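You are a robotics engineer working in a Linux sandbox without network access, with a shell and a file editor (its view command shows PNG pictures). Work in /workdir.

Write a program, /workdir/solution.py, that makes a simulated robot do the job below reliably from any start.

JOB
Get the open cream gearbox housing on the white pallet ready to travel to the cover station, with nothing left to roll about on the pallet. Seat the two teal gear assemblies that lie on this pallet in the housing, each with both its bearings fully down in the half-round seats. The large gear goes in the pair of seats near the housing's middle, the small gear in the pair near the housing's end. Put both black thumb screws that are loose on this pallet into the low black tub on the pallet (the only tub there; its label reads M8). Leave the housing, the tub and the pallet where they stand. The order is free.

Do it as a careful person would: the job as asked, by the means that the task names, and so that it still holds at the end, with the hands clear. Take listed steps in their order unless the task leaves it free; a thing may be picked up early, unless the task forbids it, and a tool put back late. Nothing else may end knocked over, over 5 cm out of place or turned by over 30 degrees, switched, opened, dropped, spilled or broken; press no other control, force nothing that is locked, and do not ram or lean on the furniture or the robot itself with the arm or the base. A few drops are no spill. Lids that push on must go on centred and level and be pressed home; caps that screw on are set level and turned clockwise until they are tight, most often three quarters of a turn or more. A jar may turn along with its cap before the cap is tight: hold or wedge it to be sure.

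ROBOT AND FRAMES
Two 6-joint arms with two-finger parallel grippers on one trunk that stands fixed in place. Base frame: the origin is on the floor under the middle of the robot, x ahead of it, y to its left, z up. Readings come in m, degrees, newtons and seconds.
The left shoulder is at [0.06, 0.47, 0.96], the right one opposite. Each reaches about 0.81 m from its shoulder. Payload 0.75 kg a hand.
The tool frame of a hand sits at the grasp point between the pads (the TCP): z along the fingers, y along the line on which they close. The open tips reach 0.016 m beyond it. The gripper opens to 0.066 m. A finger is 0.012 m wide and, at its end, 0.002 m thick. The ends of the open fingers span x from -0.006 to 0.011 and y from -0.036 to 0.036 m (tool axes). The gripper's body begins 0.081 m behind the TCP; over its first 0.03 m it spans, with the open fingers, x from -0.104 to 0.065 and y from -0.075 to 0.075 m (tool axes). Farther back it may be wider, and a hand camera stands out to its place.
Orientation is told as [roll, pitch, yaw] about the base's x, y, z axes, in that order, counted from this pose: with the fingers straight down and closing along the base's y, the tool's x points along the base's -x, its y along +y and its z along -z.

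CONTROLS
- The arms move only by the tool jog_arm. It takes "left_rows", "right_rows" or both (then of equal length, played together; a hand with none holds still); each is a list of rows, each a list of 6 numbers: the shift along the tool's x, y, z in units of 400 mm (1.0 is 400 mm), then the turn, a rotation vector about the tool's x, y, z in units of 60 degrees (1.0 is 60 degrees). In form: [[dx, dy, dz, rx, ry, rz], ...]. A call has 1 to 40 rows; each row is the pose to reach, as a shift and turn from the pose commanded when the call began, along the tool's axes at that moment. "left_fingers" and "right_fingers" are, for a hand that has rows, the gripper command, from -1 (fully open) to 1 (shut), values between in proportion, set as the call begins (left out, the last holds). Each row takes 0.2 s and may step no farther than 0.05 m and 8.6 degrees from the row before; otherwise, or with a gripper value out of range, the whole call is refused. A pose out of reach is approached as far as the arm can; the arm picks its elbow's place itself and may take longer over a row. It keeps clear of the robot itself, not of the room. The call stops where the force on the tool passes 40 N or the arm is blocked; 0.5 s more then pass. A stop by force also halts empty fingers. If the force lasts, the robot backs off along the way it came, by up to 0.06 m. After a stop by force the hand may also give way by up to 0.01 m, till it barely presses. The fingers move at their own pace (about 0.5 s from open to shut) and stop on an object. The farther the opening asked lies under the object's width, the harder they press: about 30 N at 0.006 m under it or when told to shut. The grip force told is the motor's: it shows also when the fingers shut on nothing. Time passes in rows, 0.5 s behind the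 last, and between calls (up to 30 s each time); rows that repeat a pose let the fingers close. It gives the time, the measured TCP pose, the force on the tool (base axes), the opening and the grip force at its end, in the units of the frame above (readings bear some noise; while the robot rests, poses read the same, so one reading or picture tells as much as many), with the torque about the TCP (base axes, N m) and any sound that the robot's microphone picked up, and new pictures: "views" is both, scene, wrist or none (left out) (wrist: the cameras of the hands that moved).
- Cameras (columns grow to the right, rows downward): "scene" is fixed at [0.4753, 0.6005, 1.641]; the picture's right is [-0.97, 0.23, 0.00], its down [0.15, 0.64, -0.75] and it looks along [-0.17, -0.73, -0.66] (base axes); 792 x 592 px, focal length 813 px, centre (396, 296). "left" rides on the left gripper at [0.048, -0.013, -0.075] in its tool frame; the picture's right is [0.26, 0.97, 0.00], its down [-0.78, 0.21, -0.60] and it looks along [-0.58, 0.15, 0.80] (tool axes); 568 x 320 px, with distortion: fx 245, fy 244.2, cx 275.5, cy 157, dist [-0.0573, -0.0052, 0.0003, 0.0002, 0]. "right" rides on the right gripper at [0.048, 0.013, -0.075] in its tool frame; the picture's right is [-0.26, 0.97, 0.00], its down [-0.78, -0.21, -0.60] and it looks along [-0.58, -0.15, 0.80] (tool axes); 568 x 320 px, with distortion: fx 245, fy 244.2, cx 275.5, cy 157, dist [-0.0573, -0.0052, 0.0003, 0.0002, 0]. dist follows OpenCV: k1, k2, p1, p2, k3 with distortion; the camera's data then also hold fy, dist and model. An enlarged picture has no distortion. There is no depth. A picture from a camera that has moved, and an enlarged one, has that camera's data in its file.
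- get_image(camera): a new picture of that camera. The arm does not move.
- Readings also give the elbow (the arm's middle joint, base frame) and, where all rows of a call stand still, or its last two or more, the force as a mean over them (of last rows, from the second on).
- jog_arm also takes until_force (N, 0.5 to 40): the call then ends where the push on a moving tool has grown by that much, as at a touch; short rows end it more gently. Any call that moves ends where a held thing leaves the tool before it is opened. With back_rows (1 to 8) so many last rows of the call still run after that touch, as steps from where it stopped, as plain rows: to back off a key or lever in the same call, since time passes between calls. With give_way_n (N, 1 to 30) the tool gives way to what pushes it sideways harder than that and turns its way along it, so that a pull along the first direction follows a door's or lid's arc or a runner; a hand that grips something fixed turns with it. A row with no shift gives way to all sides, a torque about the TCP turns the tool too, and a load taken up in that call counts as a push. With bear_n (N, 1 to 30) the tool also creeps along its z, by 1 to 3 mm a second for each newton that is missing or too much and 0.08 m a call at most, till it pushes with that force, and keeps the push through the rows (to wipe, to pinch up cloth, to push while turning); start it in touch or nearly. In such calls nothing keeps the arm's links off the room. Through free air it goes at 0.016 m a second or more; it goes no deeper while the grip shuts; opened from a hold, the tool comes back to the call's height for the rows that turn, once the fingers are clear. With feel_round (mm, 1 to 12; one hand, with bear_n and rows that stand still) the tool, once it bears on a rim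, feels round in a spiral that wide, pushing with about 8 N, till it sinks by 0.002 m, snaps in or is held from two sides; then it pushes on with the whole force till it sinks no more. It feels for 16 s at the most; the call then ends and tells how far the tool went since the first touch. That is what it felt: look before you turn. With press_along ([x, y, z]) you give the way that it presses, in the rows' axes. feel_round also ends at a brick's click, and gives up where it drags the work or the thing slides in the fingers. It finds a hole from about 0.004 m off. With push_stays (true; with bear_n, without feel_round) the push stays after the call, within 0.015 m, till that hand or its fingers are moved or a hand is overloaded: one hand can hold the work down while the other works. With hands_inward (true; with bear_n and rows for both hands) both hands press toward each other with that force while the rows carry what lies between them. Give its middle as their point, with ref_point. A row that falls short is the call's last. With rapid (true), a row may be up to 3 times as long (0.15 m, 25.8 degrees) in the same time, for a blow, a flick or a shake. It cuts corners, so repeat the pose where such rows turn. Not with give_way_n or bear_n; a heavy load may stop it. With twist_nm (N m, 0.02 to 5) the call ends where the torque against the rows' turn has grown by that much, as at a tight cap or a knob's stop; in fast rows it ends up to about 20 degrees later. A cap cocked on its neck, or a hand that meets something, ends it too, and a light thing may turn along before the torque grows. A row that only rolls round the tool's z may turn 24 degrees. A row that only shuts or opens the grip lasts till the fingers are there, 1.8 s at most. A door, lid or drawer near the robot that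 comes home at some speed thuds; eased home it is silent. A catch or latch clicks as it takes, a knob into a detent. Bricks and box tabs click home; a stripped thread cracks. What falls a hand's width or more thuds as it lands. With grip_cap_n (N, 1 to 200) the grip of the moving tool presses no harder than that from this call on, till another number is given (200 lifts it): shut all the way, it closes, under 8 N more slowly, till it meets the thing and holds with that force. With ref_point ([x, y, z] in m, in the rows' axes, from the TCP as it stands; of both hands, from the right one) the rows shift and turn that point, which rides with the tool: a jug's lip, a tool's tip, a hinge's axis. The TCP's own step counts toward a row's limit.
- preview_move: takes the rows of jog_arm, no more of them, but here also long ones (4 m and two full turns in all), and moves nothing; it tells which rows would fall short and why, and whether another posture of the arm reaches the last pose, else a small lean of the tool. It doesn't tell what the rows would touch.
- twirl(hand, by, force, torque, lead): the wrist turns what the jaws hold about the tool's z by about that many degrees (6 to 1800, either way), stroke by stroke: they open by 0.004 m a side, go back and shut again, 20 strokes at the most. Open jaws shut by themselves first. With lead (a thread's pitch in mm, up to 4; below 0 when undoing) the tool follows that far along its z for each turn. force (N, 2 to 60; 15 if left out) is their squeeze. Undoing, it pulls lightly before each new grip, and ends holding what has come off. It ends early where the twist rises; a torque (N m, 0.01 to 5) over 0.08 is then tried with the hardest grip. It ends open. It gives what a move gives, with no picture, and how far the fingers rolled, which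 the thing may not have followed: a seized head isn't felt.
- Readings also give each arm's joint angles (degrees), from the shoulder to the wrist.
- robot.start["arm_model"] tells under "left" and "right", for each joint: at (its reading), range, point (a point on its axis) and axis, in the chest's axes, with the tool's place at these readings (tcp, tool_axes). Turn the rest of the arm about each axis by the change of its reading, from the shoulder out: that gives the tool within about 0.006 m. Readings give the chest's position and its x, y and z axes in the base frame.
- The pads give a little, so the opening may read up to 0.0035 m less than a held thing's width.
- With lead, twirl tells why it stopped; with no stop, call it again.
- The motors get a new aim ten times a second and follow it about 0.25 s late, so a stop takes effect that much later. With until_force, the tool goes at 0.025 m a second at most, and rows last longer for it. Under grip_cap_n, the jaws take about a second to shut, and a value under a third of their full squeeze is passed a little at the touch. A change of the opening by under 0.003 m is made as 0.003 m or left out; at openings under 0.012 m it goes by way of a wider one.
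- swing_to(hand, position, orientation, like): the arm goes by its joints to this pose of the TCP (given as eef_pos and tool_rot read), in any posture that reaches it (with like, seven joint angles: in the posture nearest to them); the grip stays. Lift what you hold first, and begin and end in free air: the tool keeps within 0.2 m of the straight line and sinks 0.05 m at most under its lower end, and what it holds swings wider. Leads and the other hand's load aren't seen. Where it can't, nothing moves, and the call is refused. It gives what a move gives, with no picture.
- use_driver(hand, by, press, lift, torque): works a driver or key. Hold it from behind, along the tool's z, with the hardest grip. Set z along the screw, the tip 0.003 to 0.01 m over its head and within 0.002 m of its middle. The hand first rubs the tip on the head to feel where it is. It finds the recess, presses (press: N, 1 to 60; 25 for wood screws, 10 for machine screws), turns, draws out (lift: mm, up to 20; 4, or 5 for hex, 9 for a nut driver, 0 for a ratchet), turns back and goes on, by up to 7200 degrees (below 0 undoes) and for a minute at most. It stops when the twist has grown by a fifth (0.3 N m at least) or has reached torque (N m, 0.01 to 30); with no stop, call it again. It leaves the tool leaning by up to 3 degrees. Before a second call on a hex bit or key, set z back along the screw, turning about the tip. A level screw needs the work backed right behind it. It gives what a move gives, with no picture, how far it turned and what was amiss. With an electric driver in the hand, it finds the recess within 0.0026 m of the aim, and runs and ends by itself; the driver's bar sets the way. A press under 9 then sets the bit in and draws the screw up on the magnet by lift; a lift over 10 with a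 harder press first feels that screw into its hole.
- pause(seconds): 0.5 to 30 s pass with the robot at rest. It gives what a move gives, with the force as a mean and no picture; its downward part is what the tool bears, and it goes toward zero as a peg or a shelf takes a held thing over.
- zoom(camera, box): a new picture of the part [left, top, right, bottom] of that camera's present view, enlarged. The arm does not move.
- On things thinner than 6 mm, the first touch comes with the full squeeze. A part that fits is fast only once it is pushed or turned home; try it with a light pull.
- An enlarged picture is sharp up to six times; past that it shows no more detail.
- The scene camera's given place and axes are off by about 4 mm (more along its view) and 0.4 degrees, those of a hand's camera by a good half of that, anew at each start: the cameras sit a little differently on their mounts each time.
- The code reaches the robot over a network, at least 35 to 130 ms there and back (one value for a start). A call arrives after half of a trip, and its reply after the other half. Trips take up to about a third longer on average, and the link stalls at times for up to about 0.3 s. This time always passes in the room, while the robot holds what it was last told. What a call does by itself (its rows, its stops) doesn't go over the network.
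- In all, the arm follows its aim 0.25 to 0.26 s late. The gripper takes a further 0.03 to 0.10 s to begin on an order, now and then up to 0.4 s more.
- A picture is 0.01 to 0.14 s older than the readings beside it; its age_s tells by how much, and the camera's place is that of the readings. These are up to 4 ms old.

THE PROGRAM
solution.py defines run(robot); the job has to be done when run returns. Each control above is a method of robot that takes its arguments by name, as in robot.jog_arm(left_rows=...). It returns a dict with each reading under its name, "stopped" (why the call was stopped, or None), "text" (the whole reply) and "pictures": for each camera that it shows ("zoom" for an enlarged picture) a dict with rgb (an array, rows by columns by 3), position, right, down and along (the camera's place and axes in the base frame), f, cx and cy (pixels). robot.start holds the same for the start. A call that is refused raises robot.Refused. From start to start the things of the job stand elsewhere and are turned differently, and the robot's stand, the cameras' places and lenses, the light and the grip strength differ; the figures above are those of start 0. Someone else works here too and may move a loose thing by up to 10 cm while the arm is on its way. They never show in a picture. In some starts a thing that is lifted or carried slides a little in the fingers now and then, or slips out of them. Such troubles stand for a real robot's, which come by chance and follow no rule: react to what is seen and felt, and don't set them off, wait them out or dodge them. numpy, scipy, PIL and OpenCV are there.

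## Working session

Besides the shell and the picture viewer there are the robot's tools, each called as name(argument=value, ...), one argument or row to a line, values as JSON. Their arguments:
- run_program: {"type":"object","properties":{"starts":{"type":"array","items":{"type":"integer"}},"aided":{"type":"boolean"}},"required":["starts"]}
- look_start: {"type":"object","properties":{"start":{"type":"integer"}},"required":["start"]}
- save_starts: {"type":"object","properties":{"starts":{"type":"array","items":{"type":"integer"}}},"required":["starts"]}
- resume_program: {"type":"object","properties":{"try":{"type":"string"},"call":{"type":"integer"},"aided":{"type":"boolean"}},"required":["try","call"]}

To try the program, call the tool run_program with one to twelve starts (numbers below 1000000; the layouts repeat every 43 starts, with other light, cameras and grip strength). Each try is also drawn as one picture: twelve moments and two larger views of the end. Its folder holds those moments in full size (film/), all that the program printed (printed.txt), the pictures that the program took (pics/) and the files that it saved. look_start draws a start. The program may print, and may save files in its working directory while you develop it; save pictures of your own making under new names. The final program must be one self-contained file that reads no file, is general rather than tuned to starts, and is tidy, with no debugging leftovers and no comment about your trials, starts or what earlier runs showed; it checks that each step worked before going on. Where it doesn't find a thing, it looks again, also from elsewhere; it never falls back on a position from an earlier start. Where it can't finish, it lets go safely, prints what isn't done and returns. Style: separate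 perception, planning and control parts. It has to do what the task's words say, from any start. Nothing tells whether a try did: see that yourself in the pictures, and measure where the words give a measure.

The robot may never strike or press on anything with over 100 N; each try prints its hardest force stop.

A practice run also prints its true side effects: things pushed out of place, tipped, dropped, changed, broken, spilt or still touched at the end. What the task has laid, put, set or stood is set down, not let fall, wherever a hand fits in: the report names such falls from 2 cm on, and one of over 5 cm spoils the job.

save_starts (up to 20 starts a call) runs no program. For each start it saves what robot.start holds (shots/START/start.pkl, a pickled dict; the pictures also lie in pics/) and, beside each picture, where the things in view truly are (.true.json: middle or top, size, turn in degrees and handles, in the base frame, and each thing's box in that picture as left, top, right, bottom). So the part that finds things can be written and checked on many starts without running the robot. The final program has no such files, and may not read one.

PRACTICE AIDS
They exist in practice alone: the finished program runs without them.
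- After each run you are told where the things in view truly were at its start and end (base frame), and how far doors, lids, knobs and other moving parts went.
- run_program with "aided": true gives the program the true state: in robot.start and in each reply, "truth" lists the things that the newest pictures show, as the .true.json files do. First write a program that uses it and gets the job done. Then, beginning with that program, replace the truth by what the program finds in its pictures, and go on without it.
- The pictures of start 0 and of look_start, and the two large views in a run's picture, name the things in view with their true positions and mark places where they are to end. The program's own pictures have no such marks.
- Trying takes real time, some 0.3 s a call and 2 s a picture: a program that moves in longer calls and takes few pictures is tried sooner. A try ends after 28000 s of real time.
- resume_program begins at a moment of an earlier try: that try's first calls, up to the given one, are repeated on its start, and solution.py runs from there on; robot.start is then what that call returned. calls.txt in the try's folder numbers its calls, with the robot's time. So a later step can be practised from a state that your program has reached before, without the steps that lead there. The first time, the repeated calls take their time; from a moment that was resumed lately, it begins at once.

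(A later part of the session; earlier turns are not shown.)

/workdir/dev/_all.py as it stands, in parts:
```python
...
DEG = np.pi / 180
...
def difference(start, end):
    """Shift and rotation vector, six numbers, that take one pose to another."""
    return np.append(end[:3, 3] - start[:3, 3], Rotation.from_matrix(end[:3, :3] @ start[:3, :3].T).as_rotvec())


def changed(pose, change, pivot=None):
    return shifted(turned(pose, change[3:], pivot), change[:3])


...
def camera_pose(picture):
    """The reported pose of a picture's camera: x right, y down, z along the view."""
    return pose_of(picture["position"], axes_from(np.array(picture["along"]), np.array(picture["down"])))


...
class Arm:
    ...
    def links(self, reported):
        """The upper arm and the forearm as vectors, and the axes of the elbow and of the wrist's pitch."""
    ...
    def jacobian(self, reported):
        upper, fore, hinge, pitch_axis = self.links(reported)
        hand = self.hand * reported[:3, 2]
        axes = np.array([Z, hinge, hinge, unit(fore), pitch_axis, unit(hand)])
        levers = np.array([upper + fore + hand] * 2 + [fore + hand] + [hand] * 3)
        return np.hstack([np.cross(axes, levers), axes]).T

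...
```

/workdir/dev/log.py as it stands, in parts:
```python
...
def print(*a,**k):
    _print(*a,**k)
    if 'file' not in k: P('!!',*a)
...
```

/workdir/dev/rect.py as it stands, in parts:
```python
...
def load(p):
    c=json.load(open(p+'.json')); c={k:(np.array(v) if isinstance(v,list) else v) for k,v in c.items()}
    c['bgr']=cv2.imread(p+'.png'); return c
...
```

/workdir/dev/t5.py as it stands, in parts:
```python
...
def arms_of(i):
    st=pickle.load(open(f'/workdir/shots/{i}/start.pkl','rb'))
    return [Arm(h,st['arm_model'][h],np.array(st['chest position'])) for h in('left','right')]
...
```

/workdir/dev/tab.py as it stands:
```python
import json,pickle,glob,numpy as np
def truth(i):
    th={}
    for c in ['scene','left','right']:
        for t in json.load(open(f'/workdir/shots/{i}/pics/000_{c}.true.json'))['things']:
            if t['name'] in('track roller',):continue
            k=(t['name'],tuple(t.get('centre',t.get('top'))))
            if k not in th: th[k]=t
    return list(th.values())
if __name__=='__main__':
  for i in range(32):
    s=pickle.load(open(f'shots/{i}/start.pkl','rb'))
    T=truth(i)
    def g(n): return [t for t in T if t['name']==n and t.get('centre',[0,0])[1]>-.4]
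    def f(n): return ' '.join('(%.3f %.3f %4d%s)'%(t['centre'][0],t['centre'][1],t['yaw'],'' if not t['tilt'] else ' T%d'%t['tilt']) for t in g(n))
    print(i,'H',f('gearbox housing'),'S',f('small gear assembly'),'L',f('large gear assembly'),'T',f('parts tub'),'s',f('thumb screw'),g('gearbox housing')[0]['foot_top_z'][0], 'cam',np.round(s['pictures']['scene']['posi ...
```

run_program(
  starts=[4,13],
  aided=true,
)

```text
start 4: the program ran to its end; ended at 255 s after 191 calls; force stops 0; side effects: none; picture: runs/012_start4/film.png
truly, at the start (base frame, m): small gear assembly middle [0.423, 0.128, 0.944], turned 180.0 degrees; near housing's input seat top [0.395, -0.093, 0.974], turned 180.0 degrees; large gear assembly middle [0.573, 0.103, 0.966], turned 180.0 degrees; near housing's output seat top [0.395, -0.027, 0.974], turned 180.0 degrees; thumb screw middle [0.301, 0.019, 0.937], turned 160.0 degrees; parts tub middle [0.56, -0.101, 0.946], turned -4.0 degrees; thumb screw middle [0.292, -0.119, 0.937], turned -91.0 degrees; gearbox housing middle [0.395, -0.04, 0.959], turned 180.0 degrees; input shaft middle [0.427, 0.128, 0.944], turned to -0.0 degrees (shut 0.0, open 360.0); track roller middle [0.31, 0.154, 0.88], turned to 0.0 degrees (shut 0.0, open 360.0); track roller middle [0.31, -0.164, 0.88], turned to 0.0 degrees (shut 0.0, open 360.0); track roller middle [0.31, 0.2, 0.88], turned to 0.0 degrees (shut 0.0, open 360.0); track roller middle [0.31, -0.21, 0.88], turned to 0.0 degrees (shut 0.0, open 360.0); track roller middle [0.31, 0.245, 0.88], turned to 0.0 degrees (shut 0.0, open 360.0); track roller middle [0.31, -0.255, 0.88], turned to 0.0 degrees (shut 0.0, open 360.0); workpiece pallet middle [0.473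, -0.007, 0.907], turned 180.0 degrees
truly, at the end (base frame, m): small gear assembly middle [0.423, 0.128, 0.944], turned 180.0 degrees; near housing's input seat top [0.395, -0.093, 0.974], turned 180.0 degrees; large gear assembly middle [0.573, 0.103, 0.966], turned 180.0 degrees; near housing's output seat top [0.395, -0.027, 0.974], turned 180.0 degrees; thumb screw middle [0.301, 0.019, 0.937], turned 160.0 degrees; parts tub middle [0.56, -0.101, 0.946], turned -4.0 degrees; thumb screw middle [0.292, -0.119, 0.937], turned -91.0 degrees; gearbox cover middle [0.414, -0.718, 1.029], turned -180.0 degrees; track roller middle [0.31, -0.574, 0.88], turned to -0.0 degrees (shut 0.0, open 360.0); track roller middle [0.31, -0.528, 0.88], turned to 0.0 degrees (shut 0.0, open 360.0); gearbox housing middle [0.414, -0.718, 0.959], turned 180.0 degrees; track roller middle [0.31, -0.483, 0.88], turned to 0.0 degrees (shut 0.0, open 360.0); track roller middle [0.31, -0.437, 0.88], turned to 0.0 degrees (shut 0.0, open 360.0); track roller middle [0.31, -0.392, 0.88], turned to 0.0 degrees (shut 0.0, open 360.0); workpiece pallet middle [0.473, -0.728, 0.907], turned 180.0 degrees; track roller middle [0.31, -0.346, 0.88], turned to 0.0 degrees (shut 0.0, open 360.0)
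truly, parts that move: input shaft turns from 0 (shut) to 360 (open) degrees: -0 at the start, -0 to -0 on the way, -0 at the end; track roller turns from 0 (shut) to 360 (open) degrees: 0 at the start, 0 to 0 on the way, 0 at the end; track roller turns from 0 (shut) to 360 (open) degrees: 0 at the start, 0 to 0 on the way, 0 at the end; track roller turns from 0 (shut) to 360 (open) degrees: 0 at the start, 0 to 0 on the way, 0 at the end; track roller turns from 0 (shut) to 360 (open) degrees: 0 at the start, 0 to 0 on the way, 0 at the end; track roller turns from 0 (shut) to 360 (open) degrees: 0 at the start, 0 to 0 on the way, 0 at the end; track roller turns from 0 (shut) to 360 (open) degrees: 0 at the start, 0 to 0 on the way, 0 at the end; track roller turns from 0 (shut) to 360 (open) degrees: -0 at the start, -0 to -0 on the way, -0 at the end

start 13: the program ran to its end; ended at 269 s after 192 calls; force stops 0; side effects: none; picture: runs/012_start13/film.png
truly, at the start (base frame, m): small gear assembly middle [0.423, 0.178, 0.944], turned 180.0 degrees; near housing's input seat top [0.395, -0.043, 0.974], turned 180.0 degrees; large gear assembly middle [0.573, 0.153, 0.966], turned 180.0 degrees; near housing's output seat top [0.395, 0.023, 0.974], turned 180.0 degrees; thumb screw middle [0.299, 0.097, 0.937], turned 29.0 degrees; parts tub middle [0.563, -0.048, 0.946], turned 144.0 degrees; thumb screw middle [0.299, 0.012, 0.937], turned -63.0 degrees; gearbox cover middle [0.414, -0.668, 1.029], turned -180.0 degrees; gearbox housing middle [0.395, 0.01, 0.959], turned 180.0 degrees; track roller middle [0.31, -0.478, 0.88], turned to 0.0 degrees (shut 0.0, open 360.0); input shaft middle [0.427, 0.178, 0.944], turned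 to -0.0 degrees (shut 0.0, open 360.0); track roller middle [0.31, -0.433, 0.88], turned to 0.0 degrees (shut 0.0, open 360.0); track roller middle [0.31, -0.524, 0.88], turned to -0.0 degrees (shut 0.0, open 360.0); track roller middle [0.31, -0.387, 0.88], turned to 0.0 degrees (shut 0.0, open 360.0); track roller middle [0.31, 0.204, 0.88], turned to 0.0 degrees (shut 0.0, open 360.0); gearbox housing middle [0.414, -0.668, 0.959], turned 180.0 degrees
truly, at the end (base frame, m): small gear assembly middle [0.423, 0.178, 0.944], turned 180.0 degrees; near housing's input seat top [0.395, -0.043, 0.974], turned 180.0 degrees; large gear assembly middle [0.573, 0.153, 0.966], turned 180.0 degrees; near housing's output seat top [0.395, 0.023, 0.974], turned 180.0 degrees; thumb screw middle [0.299, 0.097, 0.937], turned 29.0 degrees; parts tub middle [0.563, -0.048, 0.946], turned 144.0 degrees; thumb screw middle [0.299, 0.012, 0.937], turned -63.0 degrees; gearbox cover middle [0.414, -0.668, 1.029], turned -180.0 degrees; track roller middle [0.31, -0.524, 0.88], turned to -0.0 degrees (shut 0.0, open 360.0); gearbox housing middle [0.414, -0.668, 0.959], turned 180.0 degrees; track roller middle [0.31, -0.478, 0.88], turned to 0.0 degrees (shut 0.0, open 360.0); track roller middle [0.31, -0.433, 0.88], turned to 0.0 degrees (shut 0.0, open 360.0); track roller middle [0.31, -0.387, 0.88], turned to 0.0 degrees (shut 0.0, open 360.0); workpiece pallet middle [0.473, -0.678, 0.907], turned 180.0 degrees; track roller middle [0.31, -0.342, 0.88], turned to 0.0 degrees (shut 0.0, open 360.0); track roller middle [0.31, -0.296, 0.88], turned to 0.0 degrees (shut 0.0, open 360.0)
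truly, parts that move: track roller turns from 0 (shut) to 360 (open) degrees: 0 at the start, 0 to 0 on the way, 0 at the end; input shaft turns from 0 (shut) to 360 (open) degrees: -0 at the start, -0 to -0 on the way, -0 at the end; track roller turns from 0 (shut) to 360 (open) degrees: 0 at the start, 0 to 0 on the way, 0 at the end; track roller turns from 0 (shut) to 360 (open) degrees: -0 at the start, -0 to -0 on the way, -0 at the end; track roller turns from 0 (shut) to 360 (open) degrees: 0 at the start, 0 to 0 on the way, 0 at the end; track roller turns from 0 (shut) to 360 (open) degrees: 0 at the start, 0 to 0 on the way, 0 at the end; track roller turns from 0 (shut) to 360 (open) degrees: 0 at the start, 0 to 0 on the way, 0 at the end; track roller turns from 0 (shut) to 360 (open) degrees: 0 at the start, 0 to 0 on the way, 0 at the end
```

```bash
cd /workdir && cat > dev/fr.py <<'E'
from t5 import *
np.set_printoptions(precision=2,suppress=True,linewidth=220,floatmode='fixed',sign=' ')
A={a.name:a for a in arms_of(4)}
for s in(4,13):
  D=pickle.load(open(f'runs/012_start{s}/cal.pkl','rb'))
  for d in D:
    a=A[d['hand']]; R=d['reported']; M=changed(R,difference(R,d['aim'])/2); d['lag']=np.linalg.solve(a.jacobian(M),difference(R,d['aim']))/DEG
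    up,fo,h,p=a.links(R); d['ext']=np.array([np.cross(v,-Z)@h for v in(up,fo,a.hand*R[:3,2])])
    if d['stop']: print('STOP',d['tag'])
  for k,d in enumerate(D):
    if d['tag']=='hold':
        L=np.array([e['lag'] for e in D[k-2:k]]); print(s,d['hand'][0],d['ext'],'mid',L.mean(0),'half',abs(L[0]-L[1])/2,'creep %.2f'%abs(d['lag']-L[1]).max())
  if s==4:
   for j in range(3):
    E=[d for d in D if d['tag']=='j%d'%j]; q=np.array([d['q'] for d in E])[:,[0,1,3,4,5,6]]
    print('j',j,'q  ',(q[:,j]-q[0,j]).round(1).tolist()); print('    lag',[round(float(d['lag'][j]),2) for d in E]); print('  others range',np.ptp(q,axis=0))
E
python dev/fr.py
```

```text
4 l [ 0.16  0.30  0.04] mid [-0.21 -0.02 -0.87  0.43  0.22 -0.02] half [ 0.11  0.89  0.83  0.19  0.42  0.12] creep 0.10
4 l [ 0.06  0.30  0.10] mid [ 0.36 -0.03 -0.79 -0.55  0.28  0.82] half [ 0.09  0.91  0.41  0.10  0.39  0.14] creep 0.04
4 l [ 0.20  0.29  0.11] mid [-0.19 -1.22  0.77  0.67 -0.47 -0.36] half [ 0.22  1.26  0.51  0.38  0.18  0.32] creep 0.12
4 l [ 0.23  0.30  0.14] mid [-0.06 -1.02  0.12  0.27 -0.16 -0.34] half [ 0.09  1.16  0.09  0.02  0.01  0.02] creep 0.15
4 l [ 0.08  0.29  0.13] mid [-0.46 -0.56 -0.02  0.81 -0.36 -0.70] half [ 0.33  0.95  0.58  0.05  0.21  0.05] creep 0.07
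4 l [ 0.14  0.30  0.14] mid [-0.10 -0.13 -0.61  0.66  0.12 -0.20] half [ 0.09  0.94  0.73  0.20  0.18  0.39] creep 0.08
4 l [ 0.11  0.30  0.14] mid [ 0.06 -0.44 -0.17  0.26 -0.11  0.05] half [ 0.15  1.15  0.57  0.88  0.16  0.61] creep 0.06
4 l [ 0.11  0.30  0.12] mid [-0.21 -0.50 -0.21  0.50  0.14  0.03] half [ 0.12  0.98  0.36  0.10  0.12  0.29] creep 0.18
4 l [ 0.10  0.30  0.14] mid [-0.20 -0.31 -0.23  0.67  0.01 -0.57] half [ 0.11  1.29  0.87  0.02  0.44  0.37] creep 0.11
4 l [ 0.13  0.30  0.12] mid [-0.02 -0.46 -0.41 -0.12  0.18  0.30] half [ 0.26  1.19  0.49  0.00  0.18  0.00] creep 0.07
4 r [ 0.10  0.30  0.11] mid [ 0.20 -0.50  0.33 -0.25 -0.40  0.18] half [ 0.31  1.02  0.50  0.03  0.21  0.10] creep 0.10
4 r [ 0.02  0.30  0.08] mid [ 0.10  0.20 -0.66 -0.49  0.20  0.15] half [ 0.00  0.69  0.36  0.15  0.32  0.35] creep 0.14
4 r [ 0.11  0.30  0.13] mid [ 0.20 -0.24 -0.21 -0.57 -0.02  0.08] half [ 0.03  1.06  0.45  0.09  0.18  0.11] creep 0.21
4 r [ 0.08  0.30  0.11] mid [ 0.11 -0.23 -0.31 -0.00  0.26 -0.05] half [ 0.16  0.98  0.26  0.32  0.13  0.29] creep 0.03
4 r [-0.05  0.30  0.15] mid [ 0.60  0.36 -0.74 -1.11 -0.10  0.96] half [ 0.15  0.79  0.63  0.36  0.37  0.07] creep 0.08
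4 r [ 0.20  0.29  0.11] mid [ 0.28 -1.23  0.78 -0.65 -0.55 -0.06] half [ 0.07  0.85  0.23  0.17  0.20  0.28] creep 0.07
j 0 q   [0.0, -0.5, -0.7, -1.3, -1.3, -1.1, -0.9, -0.8, -0.5, -0.2, -0.2, 0.1, 0.3, 0.6, 0.7, 0.8, 0.9, 1.2, 1.5, 1.6, 1.6, 1.5, 1.3, 1.1, 1.0, 0.9, 0.6, 0.4, 0.2, 0.1, -0.1, -0.3, 0.2]
    lag [-0.0, -0.1, 0.09, -0.14, -0.36, -0.28, -0.3, -0.48, -0.31, -0.16, -0.36, -0.3, -0.29, -0.14, -0.18, -0.32, -0.4, -0.29, -0.21, -0.2, -0.01, 0.0, -0.01, -0.08, 0.1, 0.11, 0.0, 0.05, 0.06, 0.08, 0.11, 0.17, -0.19]
  others range [ 2.90  0.50  0.70  0.60  0.70  0.50]
j 1 q   [0.0, 0.6, 1.5, 2.3, 2.4, 2.4, 2.4, 2.4, 2.4, 2.4, 2.4, 2.3, 1.6, 1.3, 1.3, 0.8, 0.4, 0.2, -0.4, -0.6, -0.7, -0.7, -0.7, -0.7, -0.7, -0.7, -0.7, -0.6, -0.5, -0.3, 0.3, 0.5, 0.6]
    lag [0.56, 0.58, 0.53, 0.4, -0.1, -0.5, -0.8, -1.19, -1.55, -1.92, -2.2, -2.56, -2.15, -2.19, -2.44, -2.23, -2.21, -2.34, -2.1, -2.08, -1.7, -1.38, -1.11, -0.81, -0.48, -0.15, 0.14, 0.38, 0.7, 0.78, 0.42, 0.71, -0.78]
  others range [ 0.20  3.10  0.90  0.70  0.90  0.70]
j 2 q   [0.0, 0.7, 1.3, 1.8, 1.8, 1.8, 1.2, 1.0, 0.9, 0.9, 0.0, -0.2, -0.9, -1.0, -1.8, -1.9, -2.0, -2.7, -2.8, -3.6, -3.5, -3.0, -2.9, -2.7, -2.2, -2.1, -1.1, -0.8, -0.7, -0.1, 0.1, 0.6, -0.1]
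    lag [0.24, 0.21, 0.4, 0.63, 0.26, 0.04, 0.3, 0.12, -0.24, -0.5, -0.09, -0.11, 0.06, -0.28, -0.01, -0.07, -0.44, -0.07, -0.32, -0.13, 0.36, 0.2, 0.51, 0.75, 0.55, 0.72, 0.39, 0.42, 0.67, 0.29, 0.44, 0.31, -0.35]
  others range [ 0.10  0.20  5.40  0.60  0.50  0.80]
13 l [ 0.06  0.30  0.04] mid [-0.27 -0.12 -0.04  0.28  0.06 -0.03] half [ 0.03  0.69  0.62  0.25  0.28  0.07] creep 0.06
13 l [ 0.10  0.30  0.07] mid [-0.31 -0.52  0.07  0.70 -0.29 -0.43] half [ 0.19  0.87  0.35  0.11  0.16  0.15] creep 0.04
13 l [ 0.20  0.29  0.10] mid [-0.21 -0.82  0.20  0.76 -0.17 -0.22] half [ 0.17  1.35  0.97  0.14  0.52  0.26] creep 0.10
13 l [ 0.12  0.30  0.15] mid [ 0.02 -0.73  0.38 -0.13 -0.43  0.07] half [ 0.18  0.82  0.88  0.21  0.40  0.24] creep 0.10
13 l [ 0.11  0.30  0.11] mid [-0.10 -0.40 -0.22  0.41 -0.00 -0.02] half [ 0.12  0.85  0.22  0.07  0.04  0.17] creep 0.12
13 l [ 0.00  0.30  0.09] mid [-0.17  0.03  0.22  0.06 -0.56  0.08] half [ 0.06  0.85  0.34  0.29  0.33  0.23] creep 0.12
13 l [ 0.11  0.30  0.10] mid [ 0.06 -0.35 -0.06 -0.23 -0.19  0.03] half [ 0.07  1.04  0.57  0.09  0.21  0.32] creep 0.14
13 l [ 0.11  0.30  0.12] mid [-0.21 -0.53 -0.07  0.51 -0.40  0.04] half [ 0.19  0.99  0.42  0.12  0.16  0.12] creep 0.12
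13 l [ 0.07  0.29  0.13] mid [-0.15 -0.20 -0.15  0.64 -0.19 -0.24] half [ 0.19  0.70  0.52  0.11  0.05  0.09] creep 0.15
13 l [ 0.16  0.30  0.12] mid [ 0.03 -0.29 -0.25 -0.05 -0.13 -0.16] half [ 0.01  0.92  0.57  0.21  0.19  0.15] creep 0.08
13 r [ 0.21  0.30  0.12] mid [-0.10 -1.30 -0.70  0.62  0.18 -0.31] half [ 0.15  1.44  0.68  0.26  0.41  0.21] creep 0.16
13 r [ 0.10  0.30  0.05] mid [-0.34 -1.06  0.18  0.57 -0.37 -0.23] half [ 0.03  0.97  0.36  0.18  0.29  0.16] creep 0.02
13 r [-0.05  0.30  0.13] mid [-0.01 -0.39 -0.14  0.32 -0.17  0.33] half [ 0.00  0.86  0.35  0.15  0.09  0.12] creep 0.22
13 r [ 0.02  0.29  0.13] mid [-0.50 -0.58 -0.18  1.26 -0.55 -0.90] half [ 0.08  1.00  0.34  0.20  0.24  0.34] creep 0.12
13 r [ 0.05  0.30  0.09] mid [-0.42 -0.77 -0.18  0.61 -0.44 -0.25] half [ 0.11  1.14  0.19  0.09  0.33  0.08] creep 0.09
13 r [ 0.05  0.30  0.08] mid [-0.48 -0.53 -0.64  0.71 -0.08 -0.73] half [ 0.02  0.87  0.38  0.00  0.33  0.08] creep 0.08
```

```bash
cd /workdir && wc -l src/*.py dev/*.py && cat src/a_geometry.py src/b_shapes.py
```

```text
   105 src/a_geometry.py
   308 src/b_shapes.py
   344 src/c_perception.py
   337 src/d_planning.py
   141 src/e_control.py
   191 src/f_job.py
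  1426 dev/_all.py
    32 dev/aid.py
    39 dev/base.py
     5 dev/build.py
    23 dev/cal.py
    18 dev/cal2.py
    17 dev/e1.py
    34 dev/e2.py
    26 dev/e3.py
   124 dev/e4.py
    26 dev/e5.py
    37 dev/e6.py
    16 dev/fr.py
    32 dev/lib.py
    71 dev/log.py
    12 dev/mont.py
     9 dev/mv.py
    24 dev/rect.py
    30 dev/t1.py
    14 dev/t2.py
    10 dev/t2b.py
    17 dev/t3.py
    19 dev/t4.py
    23 dev/t5.py
    25 dev/t6.py
    10 dev/t7.py
    12 dev/t8.py
    12 dev/t9.py
    16 dev/tab.py
  3585 total
"""Seat two gear assemblies in the gearbox housing and put two thumb screws into the tub.

Parts: geometry, shapes, perception, planning, control, and the job itself.
Lengths are in metres; a pose is a 4 x 4 matrix.
"""
import itertools

import cv2
import numpy as np
from scipy.spatial import ConvexHull
from scipy.spatial.transform import Rotation

# ======================================================================================
# Geometry: these take single vectors and poses as well as stacks of them
# ======================================================================================

MM = 0.001
DEG = np.pi / 180
X, Y, Z = np.eye(3)


def norm(v):
    return np.linalg.norm(v, axis=-1)


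def unit(v):
    return np.asarray(v, float) / np.maximum(norm(v), 1e-12)[..., None]


def dot(a, b):
    return np.sum(a * b, axis=-1)


def times(amounts, vectors):
    return np.asarray(amounts)[..., None] * vectors


def grid(*choices):
    """All combinations of the choices, as one array for each."""
    return [values.ravel() for values in np.meshgrid(*choices, indexing="ij")]


def rotation(vector):
    return Rotation.from_rotvec(np.array(vector, float)).as_matrix()


def rotate(matrix, vector):
    return (matrix @ np.asarray(vector)[..., None])[..., 0]


def pose_of(position=(0, 0, 0), axes=np.eye(3)):
    pose = np.zeros(np.broadcast_shapes(np.shape(position)[:-1], axes.shape[:-2]) + (4, 4))
    pose[..., :3, :3], pose[..., :3, 3], pose[..., 3, 3] = axes, position, 1
    return pose


def flat_pose(position, yaw):
    return pose_of(position, rotation(times(yaw, Z)))


def yaw_of(pose):
    return np.arctan2(pose[..., 1, 0], pose[..., 0, 0])


def axes_from(z, y):
    """Right-handed axes with this z, and y as near to the given one as it can be."""
    z = unit(z)
    y = unit(y - times(dot(z, y), z))
    return np.stack(np.broadcast_arrays(np.cross(y, z), y, z), axis=-1)


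def inverse(pose):
    back = np.swapaxes(pose[..., :3, :3], -1, -2)
    return pose_of(-rotate(back, pose[..., :3, 3]), back)


def apply(pose, points):
    """Many points under one pose, or one point under many poses."""
    return np.asarray(points) @ np.swapaxes(pose[..., :3, :3], -1, -2) + pose[..., :3, 3]


def shifted(pose, shift):
    return pose_of(pose[..., :3, 3] + shift, pose[..., :3, :3])


def turned(pose, vector, pivot=None):
    """The pose turned by a rotation vector about a point (left out: about its own origin)."""
    pivot = pose[..., :3, 3] if pivot is None else pivot
    turn = rotation(vector)
    return pose_of(pivot + rotate(turn, pose[..., :3, 3] - pivot), turn @ pose[..., :3, :3])


def difference(start, end):
    """Shift and rotation vector, six numbers, that take one pose to another."""
    return np.append(end[:3, 3] - start[:3, 3], Rotation.from_matrix(end[:3, :3] @ start[:3, :3].T).as_rotvec())


def changed(pose, change, pivot=None):
    return shifted(turned(pose, change[3:], pivot), change[:3])


def turn_onto(a, b):
    """The shortest rotation vector that takes direction a to direction b."""
    axis = np.cross(unit(a), unit(b))
    return times(np.arctan2(norm(axis), dot(unit(a), unit(b))), unit(axis))


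# ======================================================================================
# Shapes: what the parts and the gripper look like, and the room they take up
# ======================================================================================

PALLET_TOP = 0.92
LIGHT, TEAL = 0, 1  # picture channels that edges are looked for in


class Edges:
    """Points on a body's edges, each with its tangent and a direction into the face it bounds.

    sign tells whether that face is higher (1) or lower (-1) in the channel, or either (0).
    """

    def __init__(self, rows):
        self.rows = rows
        self.point, self.tangent, self.inward = rows[:, 0:3], rows[:, 3:6], rows[:, 6:9]
        self.channel, self.sign = rows[:, 9].astype(int), rows[:, 10]

    def __len__(self):
        return len(self.rows)

    def __getitem__(self, which):
        return Edges(self.rows[which])

    @staticmethod
    def make(point, tangent, inward, channel, sign):
        columns = [np.broadcast_to(v, point.shape) for v in (point, tangent, inward)]
        return Edges(np.hstack(columns + [np.tile([channel, sign], (len(point), 1))]))

    @staticmethod
    def join(parts):
        return Edges(np.vstack([part.rows for part in parts]))


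def line_edge(start, end, inward, sign, channel=LIGHT, step=2.5 * MM):
    start, end = np.asarray(start, float), np.asarray(end, float)
    count = max(1, int(norm(end - start) / step))
    share = (np.arange(count)[:, None] + 0.5) / count
    return Edges.make(start + share * (end - start), unit(end - start), inward, channel, sign)


def arc_edge(centre, u, v, radius, span, sign, step=2.5 * MM):
    """An arc from direction u towards v; the face it bounds lies inside it."""
    count = max(3, int(radius * span / step))
    angle = (np.arange(count)[:, None] + 0.5) / count * span
    out = np.cos(angle) * u + np.sin(angle) * v
    return Edges.make(centre + radius * out, np.cos(angle) * v - np.sin(angle) * u, -out, LIGHT, sign)


def box_distance(points, low, high, corner=0.0):
    """Signed distance to a box whose upright edges are rounded."""
    low, high = np.asarray(low, float), np.asarray(high, float)
    q = np.abs(points - (low + high) / 2) - (high - low) / 2
    a, b = q[..., 0] + corner, q[..., 1] + corner
    side = np.hypot(np.maximum(a, 0), np.maximum(b, 0)) + np.minimum(np.maximum(a, b), 0) - corner
    return extruded(side, q[..., 2])


def extruded(side, end):
    return np.hypot(np.maximum(side, 0), np.maximum(end, 0)) + np.minimum(np.maximum(side, end), 0)


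class Housing:
    """Origin in the middle of the top face, x along the shafts, y towards the roomy end."""
    name = "housing"
    height = rest_height = 78 * MM
    radius = 0.125
    seat_y = {"large gear": 13.5 * MM, "small gear": -52.5 * MM}

    def __init__(self):
        parts = []
        for side in (-1, 1):
            def across(y, x0, x1, inward):
                parts.append(line_edge(np.array([side * x0, y, 0]) * MM, np.array([side * x1, y, 0]) * MM, inward * Y, 1))

            def along(x, y0, y1, inward):
                parts.append(line_edge(np.array([side * x, y0, 0]) * MM, np.array([side * x, y1, 0]) * MM, side * inward * X, 1))

            for y0, y1 in ((-84.7, -63.3), (-41.7, 2.7), (24.3, 48.5)):  # outer lips
                along(66.8, y0 + 1, y1 - 1, -1)
                across(y0, 54.5, 66, 1)
                across(y1, 54.5, 66, -1)
            for y0, y1 in ((-76, -64), (-41, -29), (-10, 2), (25, 37)):
                along(53.2, y0, y1, 1)
            for y0, y1 in ((-28.5, -10.5), (37.5, 82.7)):  # lands beside the seats
                along(30, y0 + 1, y1 - 1, 1)
            along(52, 50, 87, -1)
            for seat in (13.5, -52.5):
                across(seat + 24, 31, 52, 1)
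                across(seat - 24, 31, 52, -1)
                for x, radius in ((30, 24), (53.2, 10.8), (66.8, 10.8)):
                    parts.append(arc_edge(np.array([side * x, seat, 0]) * MM, Y, -Z, radius * MM, np.pi, 0, 4 * MM))
            for end, inner in ((1, 82.7), (-1, -84.9)):  # end flanges
                across(inner, 0, 29, end)
                across(end * 110.5, 0, 27, -end)
                parts.append(arc_edge(np.array([side * 27, end * 85.5, 0]) * MM, side * X, end * Y, 25 * MM, np.pi / 2, 1))
        for y in (101.5, -98.5):  # brass inserts
            parts.append(arc_edge(y * MM * Y, X, Y, 3.4 * MM, 2 * np.pi, -1, 2 * MM))
        self._edges = Edges.join(parts)

    def edges(self, eye):
        return self._edges

    def distance(self, points):
        p = points / MM
        x, y, z = np.abs(p[..., 0]), p[..., 1], p[..., 2]
        solid = np.minimum.reduce([box_distance(p, (-52, -110.5, -8), (52, 110.5, 0), 25),
                                   box_distance(p, (-45, -98, -78), (45, 96, 0), 12),
                                   box_distance(p, (-56, -108, -78), (56, 106, -72), 18),
                                   box_distance(p, (-67, -84.7, -32), (67, 48.5, 0))])
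        off_axis = np.hypot(np.minimum(np.abs(y - 13.5), np.abs(y + 52.5)), z)
        hollow = np.minimum.reduce([box_distance(p, (-30, -84.9, -72), (30, 82.7, 200)),
                                    extruded(off_axis - 24, x - 53), off_axis - 10.8])
        return np.maximum(solid, -hollow) * MM

    def seat(self, gear_name):
        return self.seat_y[gear_name] * Y


class Tub:
    """Origin in the middle of its underside."""
    name = "tub"
    rest_height = 0.0
    radius = 0.1
    half = np.array([70, 50]) * MM
    height = 52 * MM
    floor = 3 * MM
    inset = 3.5 * MM

    def edges(self, eye):
        parts = []
        for out, run, reach, length in ((X, Y, *self.half), (Y, X, *self.half[::-1])):
            for side in (-1, 1):
                normal, ends = side * out, (length - 8 * MM) * run
                facing = (eye - reach * normal) @ normal > 0
                outline = (reach - 2 * MM) * normal if facing else reach * normal + (self.height - 0.5 * MM) * Z
                parts.append(line_edge(outline - ends, outline + ends, Z if facing else -Z - normal, -1, step=3 * MM))
                if not facing:  # the floor shows lighter than the walls
                    foot = (reach - self.inset) * normal + (self.floor + MM) * Z
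                    parts.append(line_edge(foot - ends, foot + ends, -normal, 1, step=5 * MM))
        for sx, sy in itertools.product((-1, 1), repeat=2):
            corner = np.append(self.half * (sx, sy), 0)
            if ((eye - corner)[0] * sx > 0) != ((eye - corner)[1] * sy > 0):
                inward = -unit([sx, sy, 0])
                parts.append(line_edge(corner + 5 * MM * (inward + Z), corner + 2.5 * MM * inward + 48 * MM * Z, inward, -1, step=3 * MM))
        return Edges.join(parts)

    def contains(self, point):
        return bool(np.all(np.abs(point[:2]) < self.half) and point[2] < self.height)

    def distance(self, points):
        inner = self.half - 2.5 * MM
        return np.maximum(box_distance(points, (*-self.half, 0), (*self.half, self.height), 6 * MM),
                          -box_distance(points, (*-inner, self.floor), (*inner, 1.0), 4 * MM))


class Spindle:
    """A row of cylinders along x, each given as start, end and radius in mm, and its look."""

    def __init__(self, name, cylinders, rest_height, grip_width, step):
        self.name, self.rest_height, self.grip_width, self.step = name, rest_height * MM, grip_width * MM, step * MM
        self.cylinders = [(a * MM, b * MM, r * MM, look) for a, b, r, look in cylinders]
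        self.radius = max(np.hypot(max(-a, b), r) for a, b, r, _ in self.cylinders)
        self.surface = np.vstack([arc_edge(x * X, Y, Z, r, 2 * np.pi, 0, max(r / 4, 3 * MM)).point
                                  for a, b, r, _ in self.cylinders for x in np.linspace(a, b, 2 + int((b - a) / 0.01))])

    def edges(self, eye):
        off_axis = max(np.hypot(eye[1], eye[2]), 1e-6)
        bearing = np.arctan2(eye[2], eye[1])
        parts = []
        for start, end, radius, look in self.cylinders:
            if look is None:
                continue
            channel, sign = {"teal": (TEAL, 1), "dark": (LIGHT, -1), "metal": (LIGHT, 0)}[look]
            if off_axis > radius:
                for side in (-1, 1):
                    angle = bearing + side * np.arccos(radius / off_axis)
                    out = np.array([0, np.cos(angle), np.sin(angle)])
                    parts.append(line_edge((start + MM) * X + radius * out, (end - MM) * X + radius * out,
                                           -out, sign, channel, 0.6 * self.step))
            for x, end_normal in ((start, -X), (end, X)):
                rim = arc_edge(x * X, Y, Z, radius - (2 * MM if look == "teal" else 0.3 * MM), 2 * np.pi, sign, self.step)
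                sight = eye - rim.point
                side_seen, end_seen = np.sum(sight * rim.inward, axis=1) < 0, sight @ end_normal > 0
                keep = (side_seen | end_seen) if look == "metal" else (side_seen != end_seen)
                parts.append(Edges.make(rim.point, rim.tangent, rim.inward - end_normal, channel, sign)[keep])
        return Edges.join(parts)

    def distance(self, points):
        x, r = points[..., 0], np.hypot(points[..., 1], points[..., 2])
        return np.minimum.reduce([extruded(r - radius, np.abs(x - (a + b) / 2) - (b - a) / 2)
                                  for a, b, radius, _ in self.cylinders])


class Gear(Spindle):
    """Origin in the middle of the wheel; the long end of the shaft points along x."""

    def __init__(self, name, wheel_radius, wheel_width, hub_radius, short_end):
        half = wheel_width / 2
        super().__init__(name, [(-half, half, wheel_radius, "teal"),
                                (-37, -half, hub_radius, "dark"), (half, 37, hub_radius, "dark"),
                                (-51, -37, 23.5, "metal"), (37, 51, 23.5, "metal"),
                                (-short_end, -51, 6.85, "dark"), (51, 88.5, 6.85, "dark")], wheel_radius, wheel_width, 2.5)
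        self.wheel_radius, self.hub_radius = wheel_radius * MM, hub_radius * MM


HOUSING, TUB = Housing(), Tub()
GEARS = LARGE_GEAR, SMALL_GEAR = Gear("large gear", 46, 24, 14.25, 66), Gear("small gear", 24, 27, 12.25, 59)
# The screw's origin is in the middle of its knob, and x points away from the shank.
SCREW = Spindle("thumb screw", [(-5.5, 5.5, 9, "dark"), (-11.5, -5.5, 5.5, None), (-28.5, -11.5, 3, "metal")], 28.5, 18, 1.5)
UPRIGHT = rotation(-90 * DEG * Y)  # the axes of a screw that stands on its shank
BEARINGS = np.array([[-44, 0, 0], [44, 0, 0]]) * MM  # their middles in a gear's frame


class Convex:
    """A convex solid given by its corners."""

    def __init__(self, corners):
        self.corners = np.asarray(corners, float)
        self.planes = ConvexHull(self.corners).equations
        self.radius = norm(self.corners).max()

    def distance(self, points):
        return (points @ self.planes[:, :3].T + self.planes[:, 3]).max(axis=-1)


class Body:
    """A shape at a pose."""

    def __init__(self, shape, pose):
        self.shape, self.pose = shape, pose

    @property
    def position(self):
        return self.pose[:3, 3]

    def distance(self, points):
        return self.shape.distance((points - self.position) @ self.pose[:3, :3])

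    def nudge(self, change):
        self.pose = changed(self.pose, change)


FULL_GAP = 66 * MM
TIPS = np.array([4, 0, 16]) * MM  # the point between the fingertips, in the tool frame
# Sections of a finger in the tool frame, mm: z, least and greatest x, inner and outer y from the jaw.
FINGER_SECTIONS = [(16, -0.9, 8.9, 0.1, 2.3), (-24, -14.9, 17.2, 4.0, 19.4), (-36, -20, 20, 5, 24),
                   (-50, -27, 29, 6, 27), (-75, -28, 27, 6.5, 27)]
# Boxes round the rail, the wrist, the camera and the bracket opposite it, mm.
HAND_BOXES = [((-20, -76, -104), (20, 76, -73)), ((-40, -36, -200), (36, 36, -95)),
              ((20, -27, -96), (66, 27, -72)), ((-116, -24, -140), (-60, 24, -94))]


def finger_corners(sections, side):
    """Corners of each section, in order round it, for the jaw at y = 0."""
    return np.array([[(x0, side * y0, z), (x1, side * y0, z), (x1, side * y1, z), (x0, side * y1, z)]
                     for z, x0, x1, y0, y1 in sections]) * MM


class Fingertips:
    """The outlines of both fingertips as their own hand's camera sees them."""
    radius = 0.1

    def __init__(self, gap):
        parts = []
        for side in (-1, 1):
            tip, back = finger_corners(FINGER_SECTIONS[:2], side) + side * gap / 2 * Y
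            parts += [line_edge(tip[2], back[2], -X, -1, step=2 * MM), line_edge(tip[0], back[0], side * Y, -1, step=2 * MM),
                      line_edge(tip[0] + MM * X, tip[1] - MM * X, side * Y - Z, -1, step=0.8 * MM)]
        self._edges = Edges.join(parts)

    def edges(self, eye):
        return self._edges

    def distance(self, points):
        return np.full(points.shape[:-1], 1.0)


FINGER_PARTS = [(side, Convex(finger_corners(part, side).reshape(-1, 3)))
                for side in (-1, 1) for part in (FINGER_SECTIONS[:3], FINGER_SECTIONS[2:])]


def finger_bodies(tool, gap):
    return [Body(part, tool @ pose_of(side * gap / 2 * Y)) for side, part in FINGER_PARTS]


def box_surface(low, high, step):
    axes = [np.linspace(a, b, 2 + int((b - a) / step)) for a, b in zip(low, high)]
    points = np.stack(np.meshgrid(*axes), axis=-1).reshape(-1, 3)
    return points[np.any((points == low) | (points == high), axis=1)] * MM


def finger_surface(side):
    levels = np.array([16, 12, 8, 4, 0, -5, -10, -16, -24, -30, -36, -43, -50, -58, -66, -75])
    table = np.array(FINGER_SECTIONS)[::-1]
    corners = finger_corners(np.stack([np.interp(levels, table[:, 0], column) for column in table.T], axis=1), side)
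    return np.vstack([corners + share * (np.roll(corners, 1, axis=1) - corners) for share in (0, 1 / 3, 2 / 3)]).reshape(-1, 3)


FINGER_SURFACES = {side: finger_surface(side) for side in (-1, 1)}
HAND_SURFACE = np.vstack([box_surface(low, high, 16) for low, high in HAND_BOXES])


def finger_points(gap):
    return np.vstack([points + side * gap / 2 * Y for side, points in FINGER_SURFACES.items()])
```

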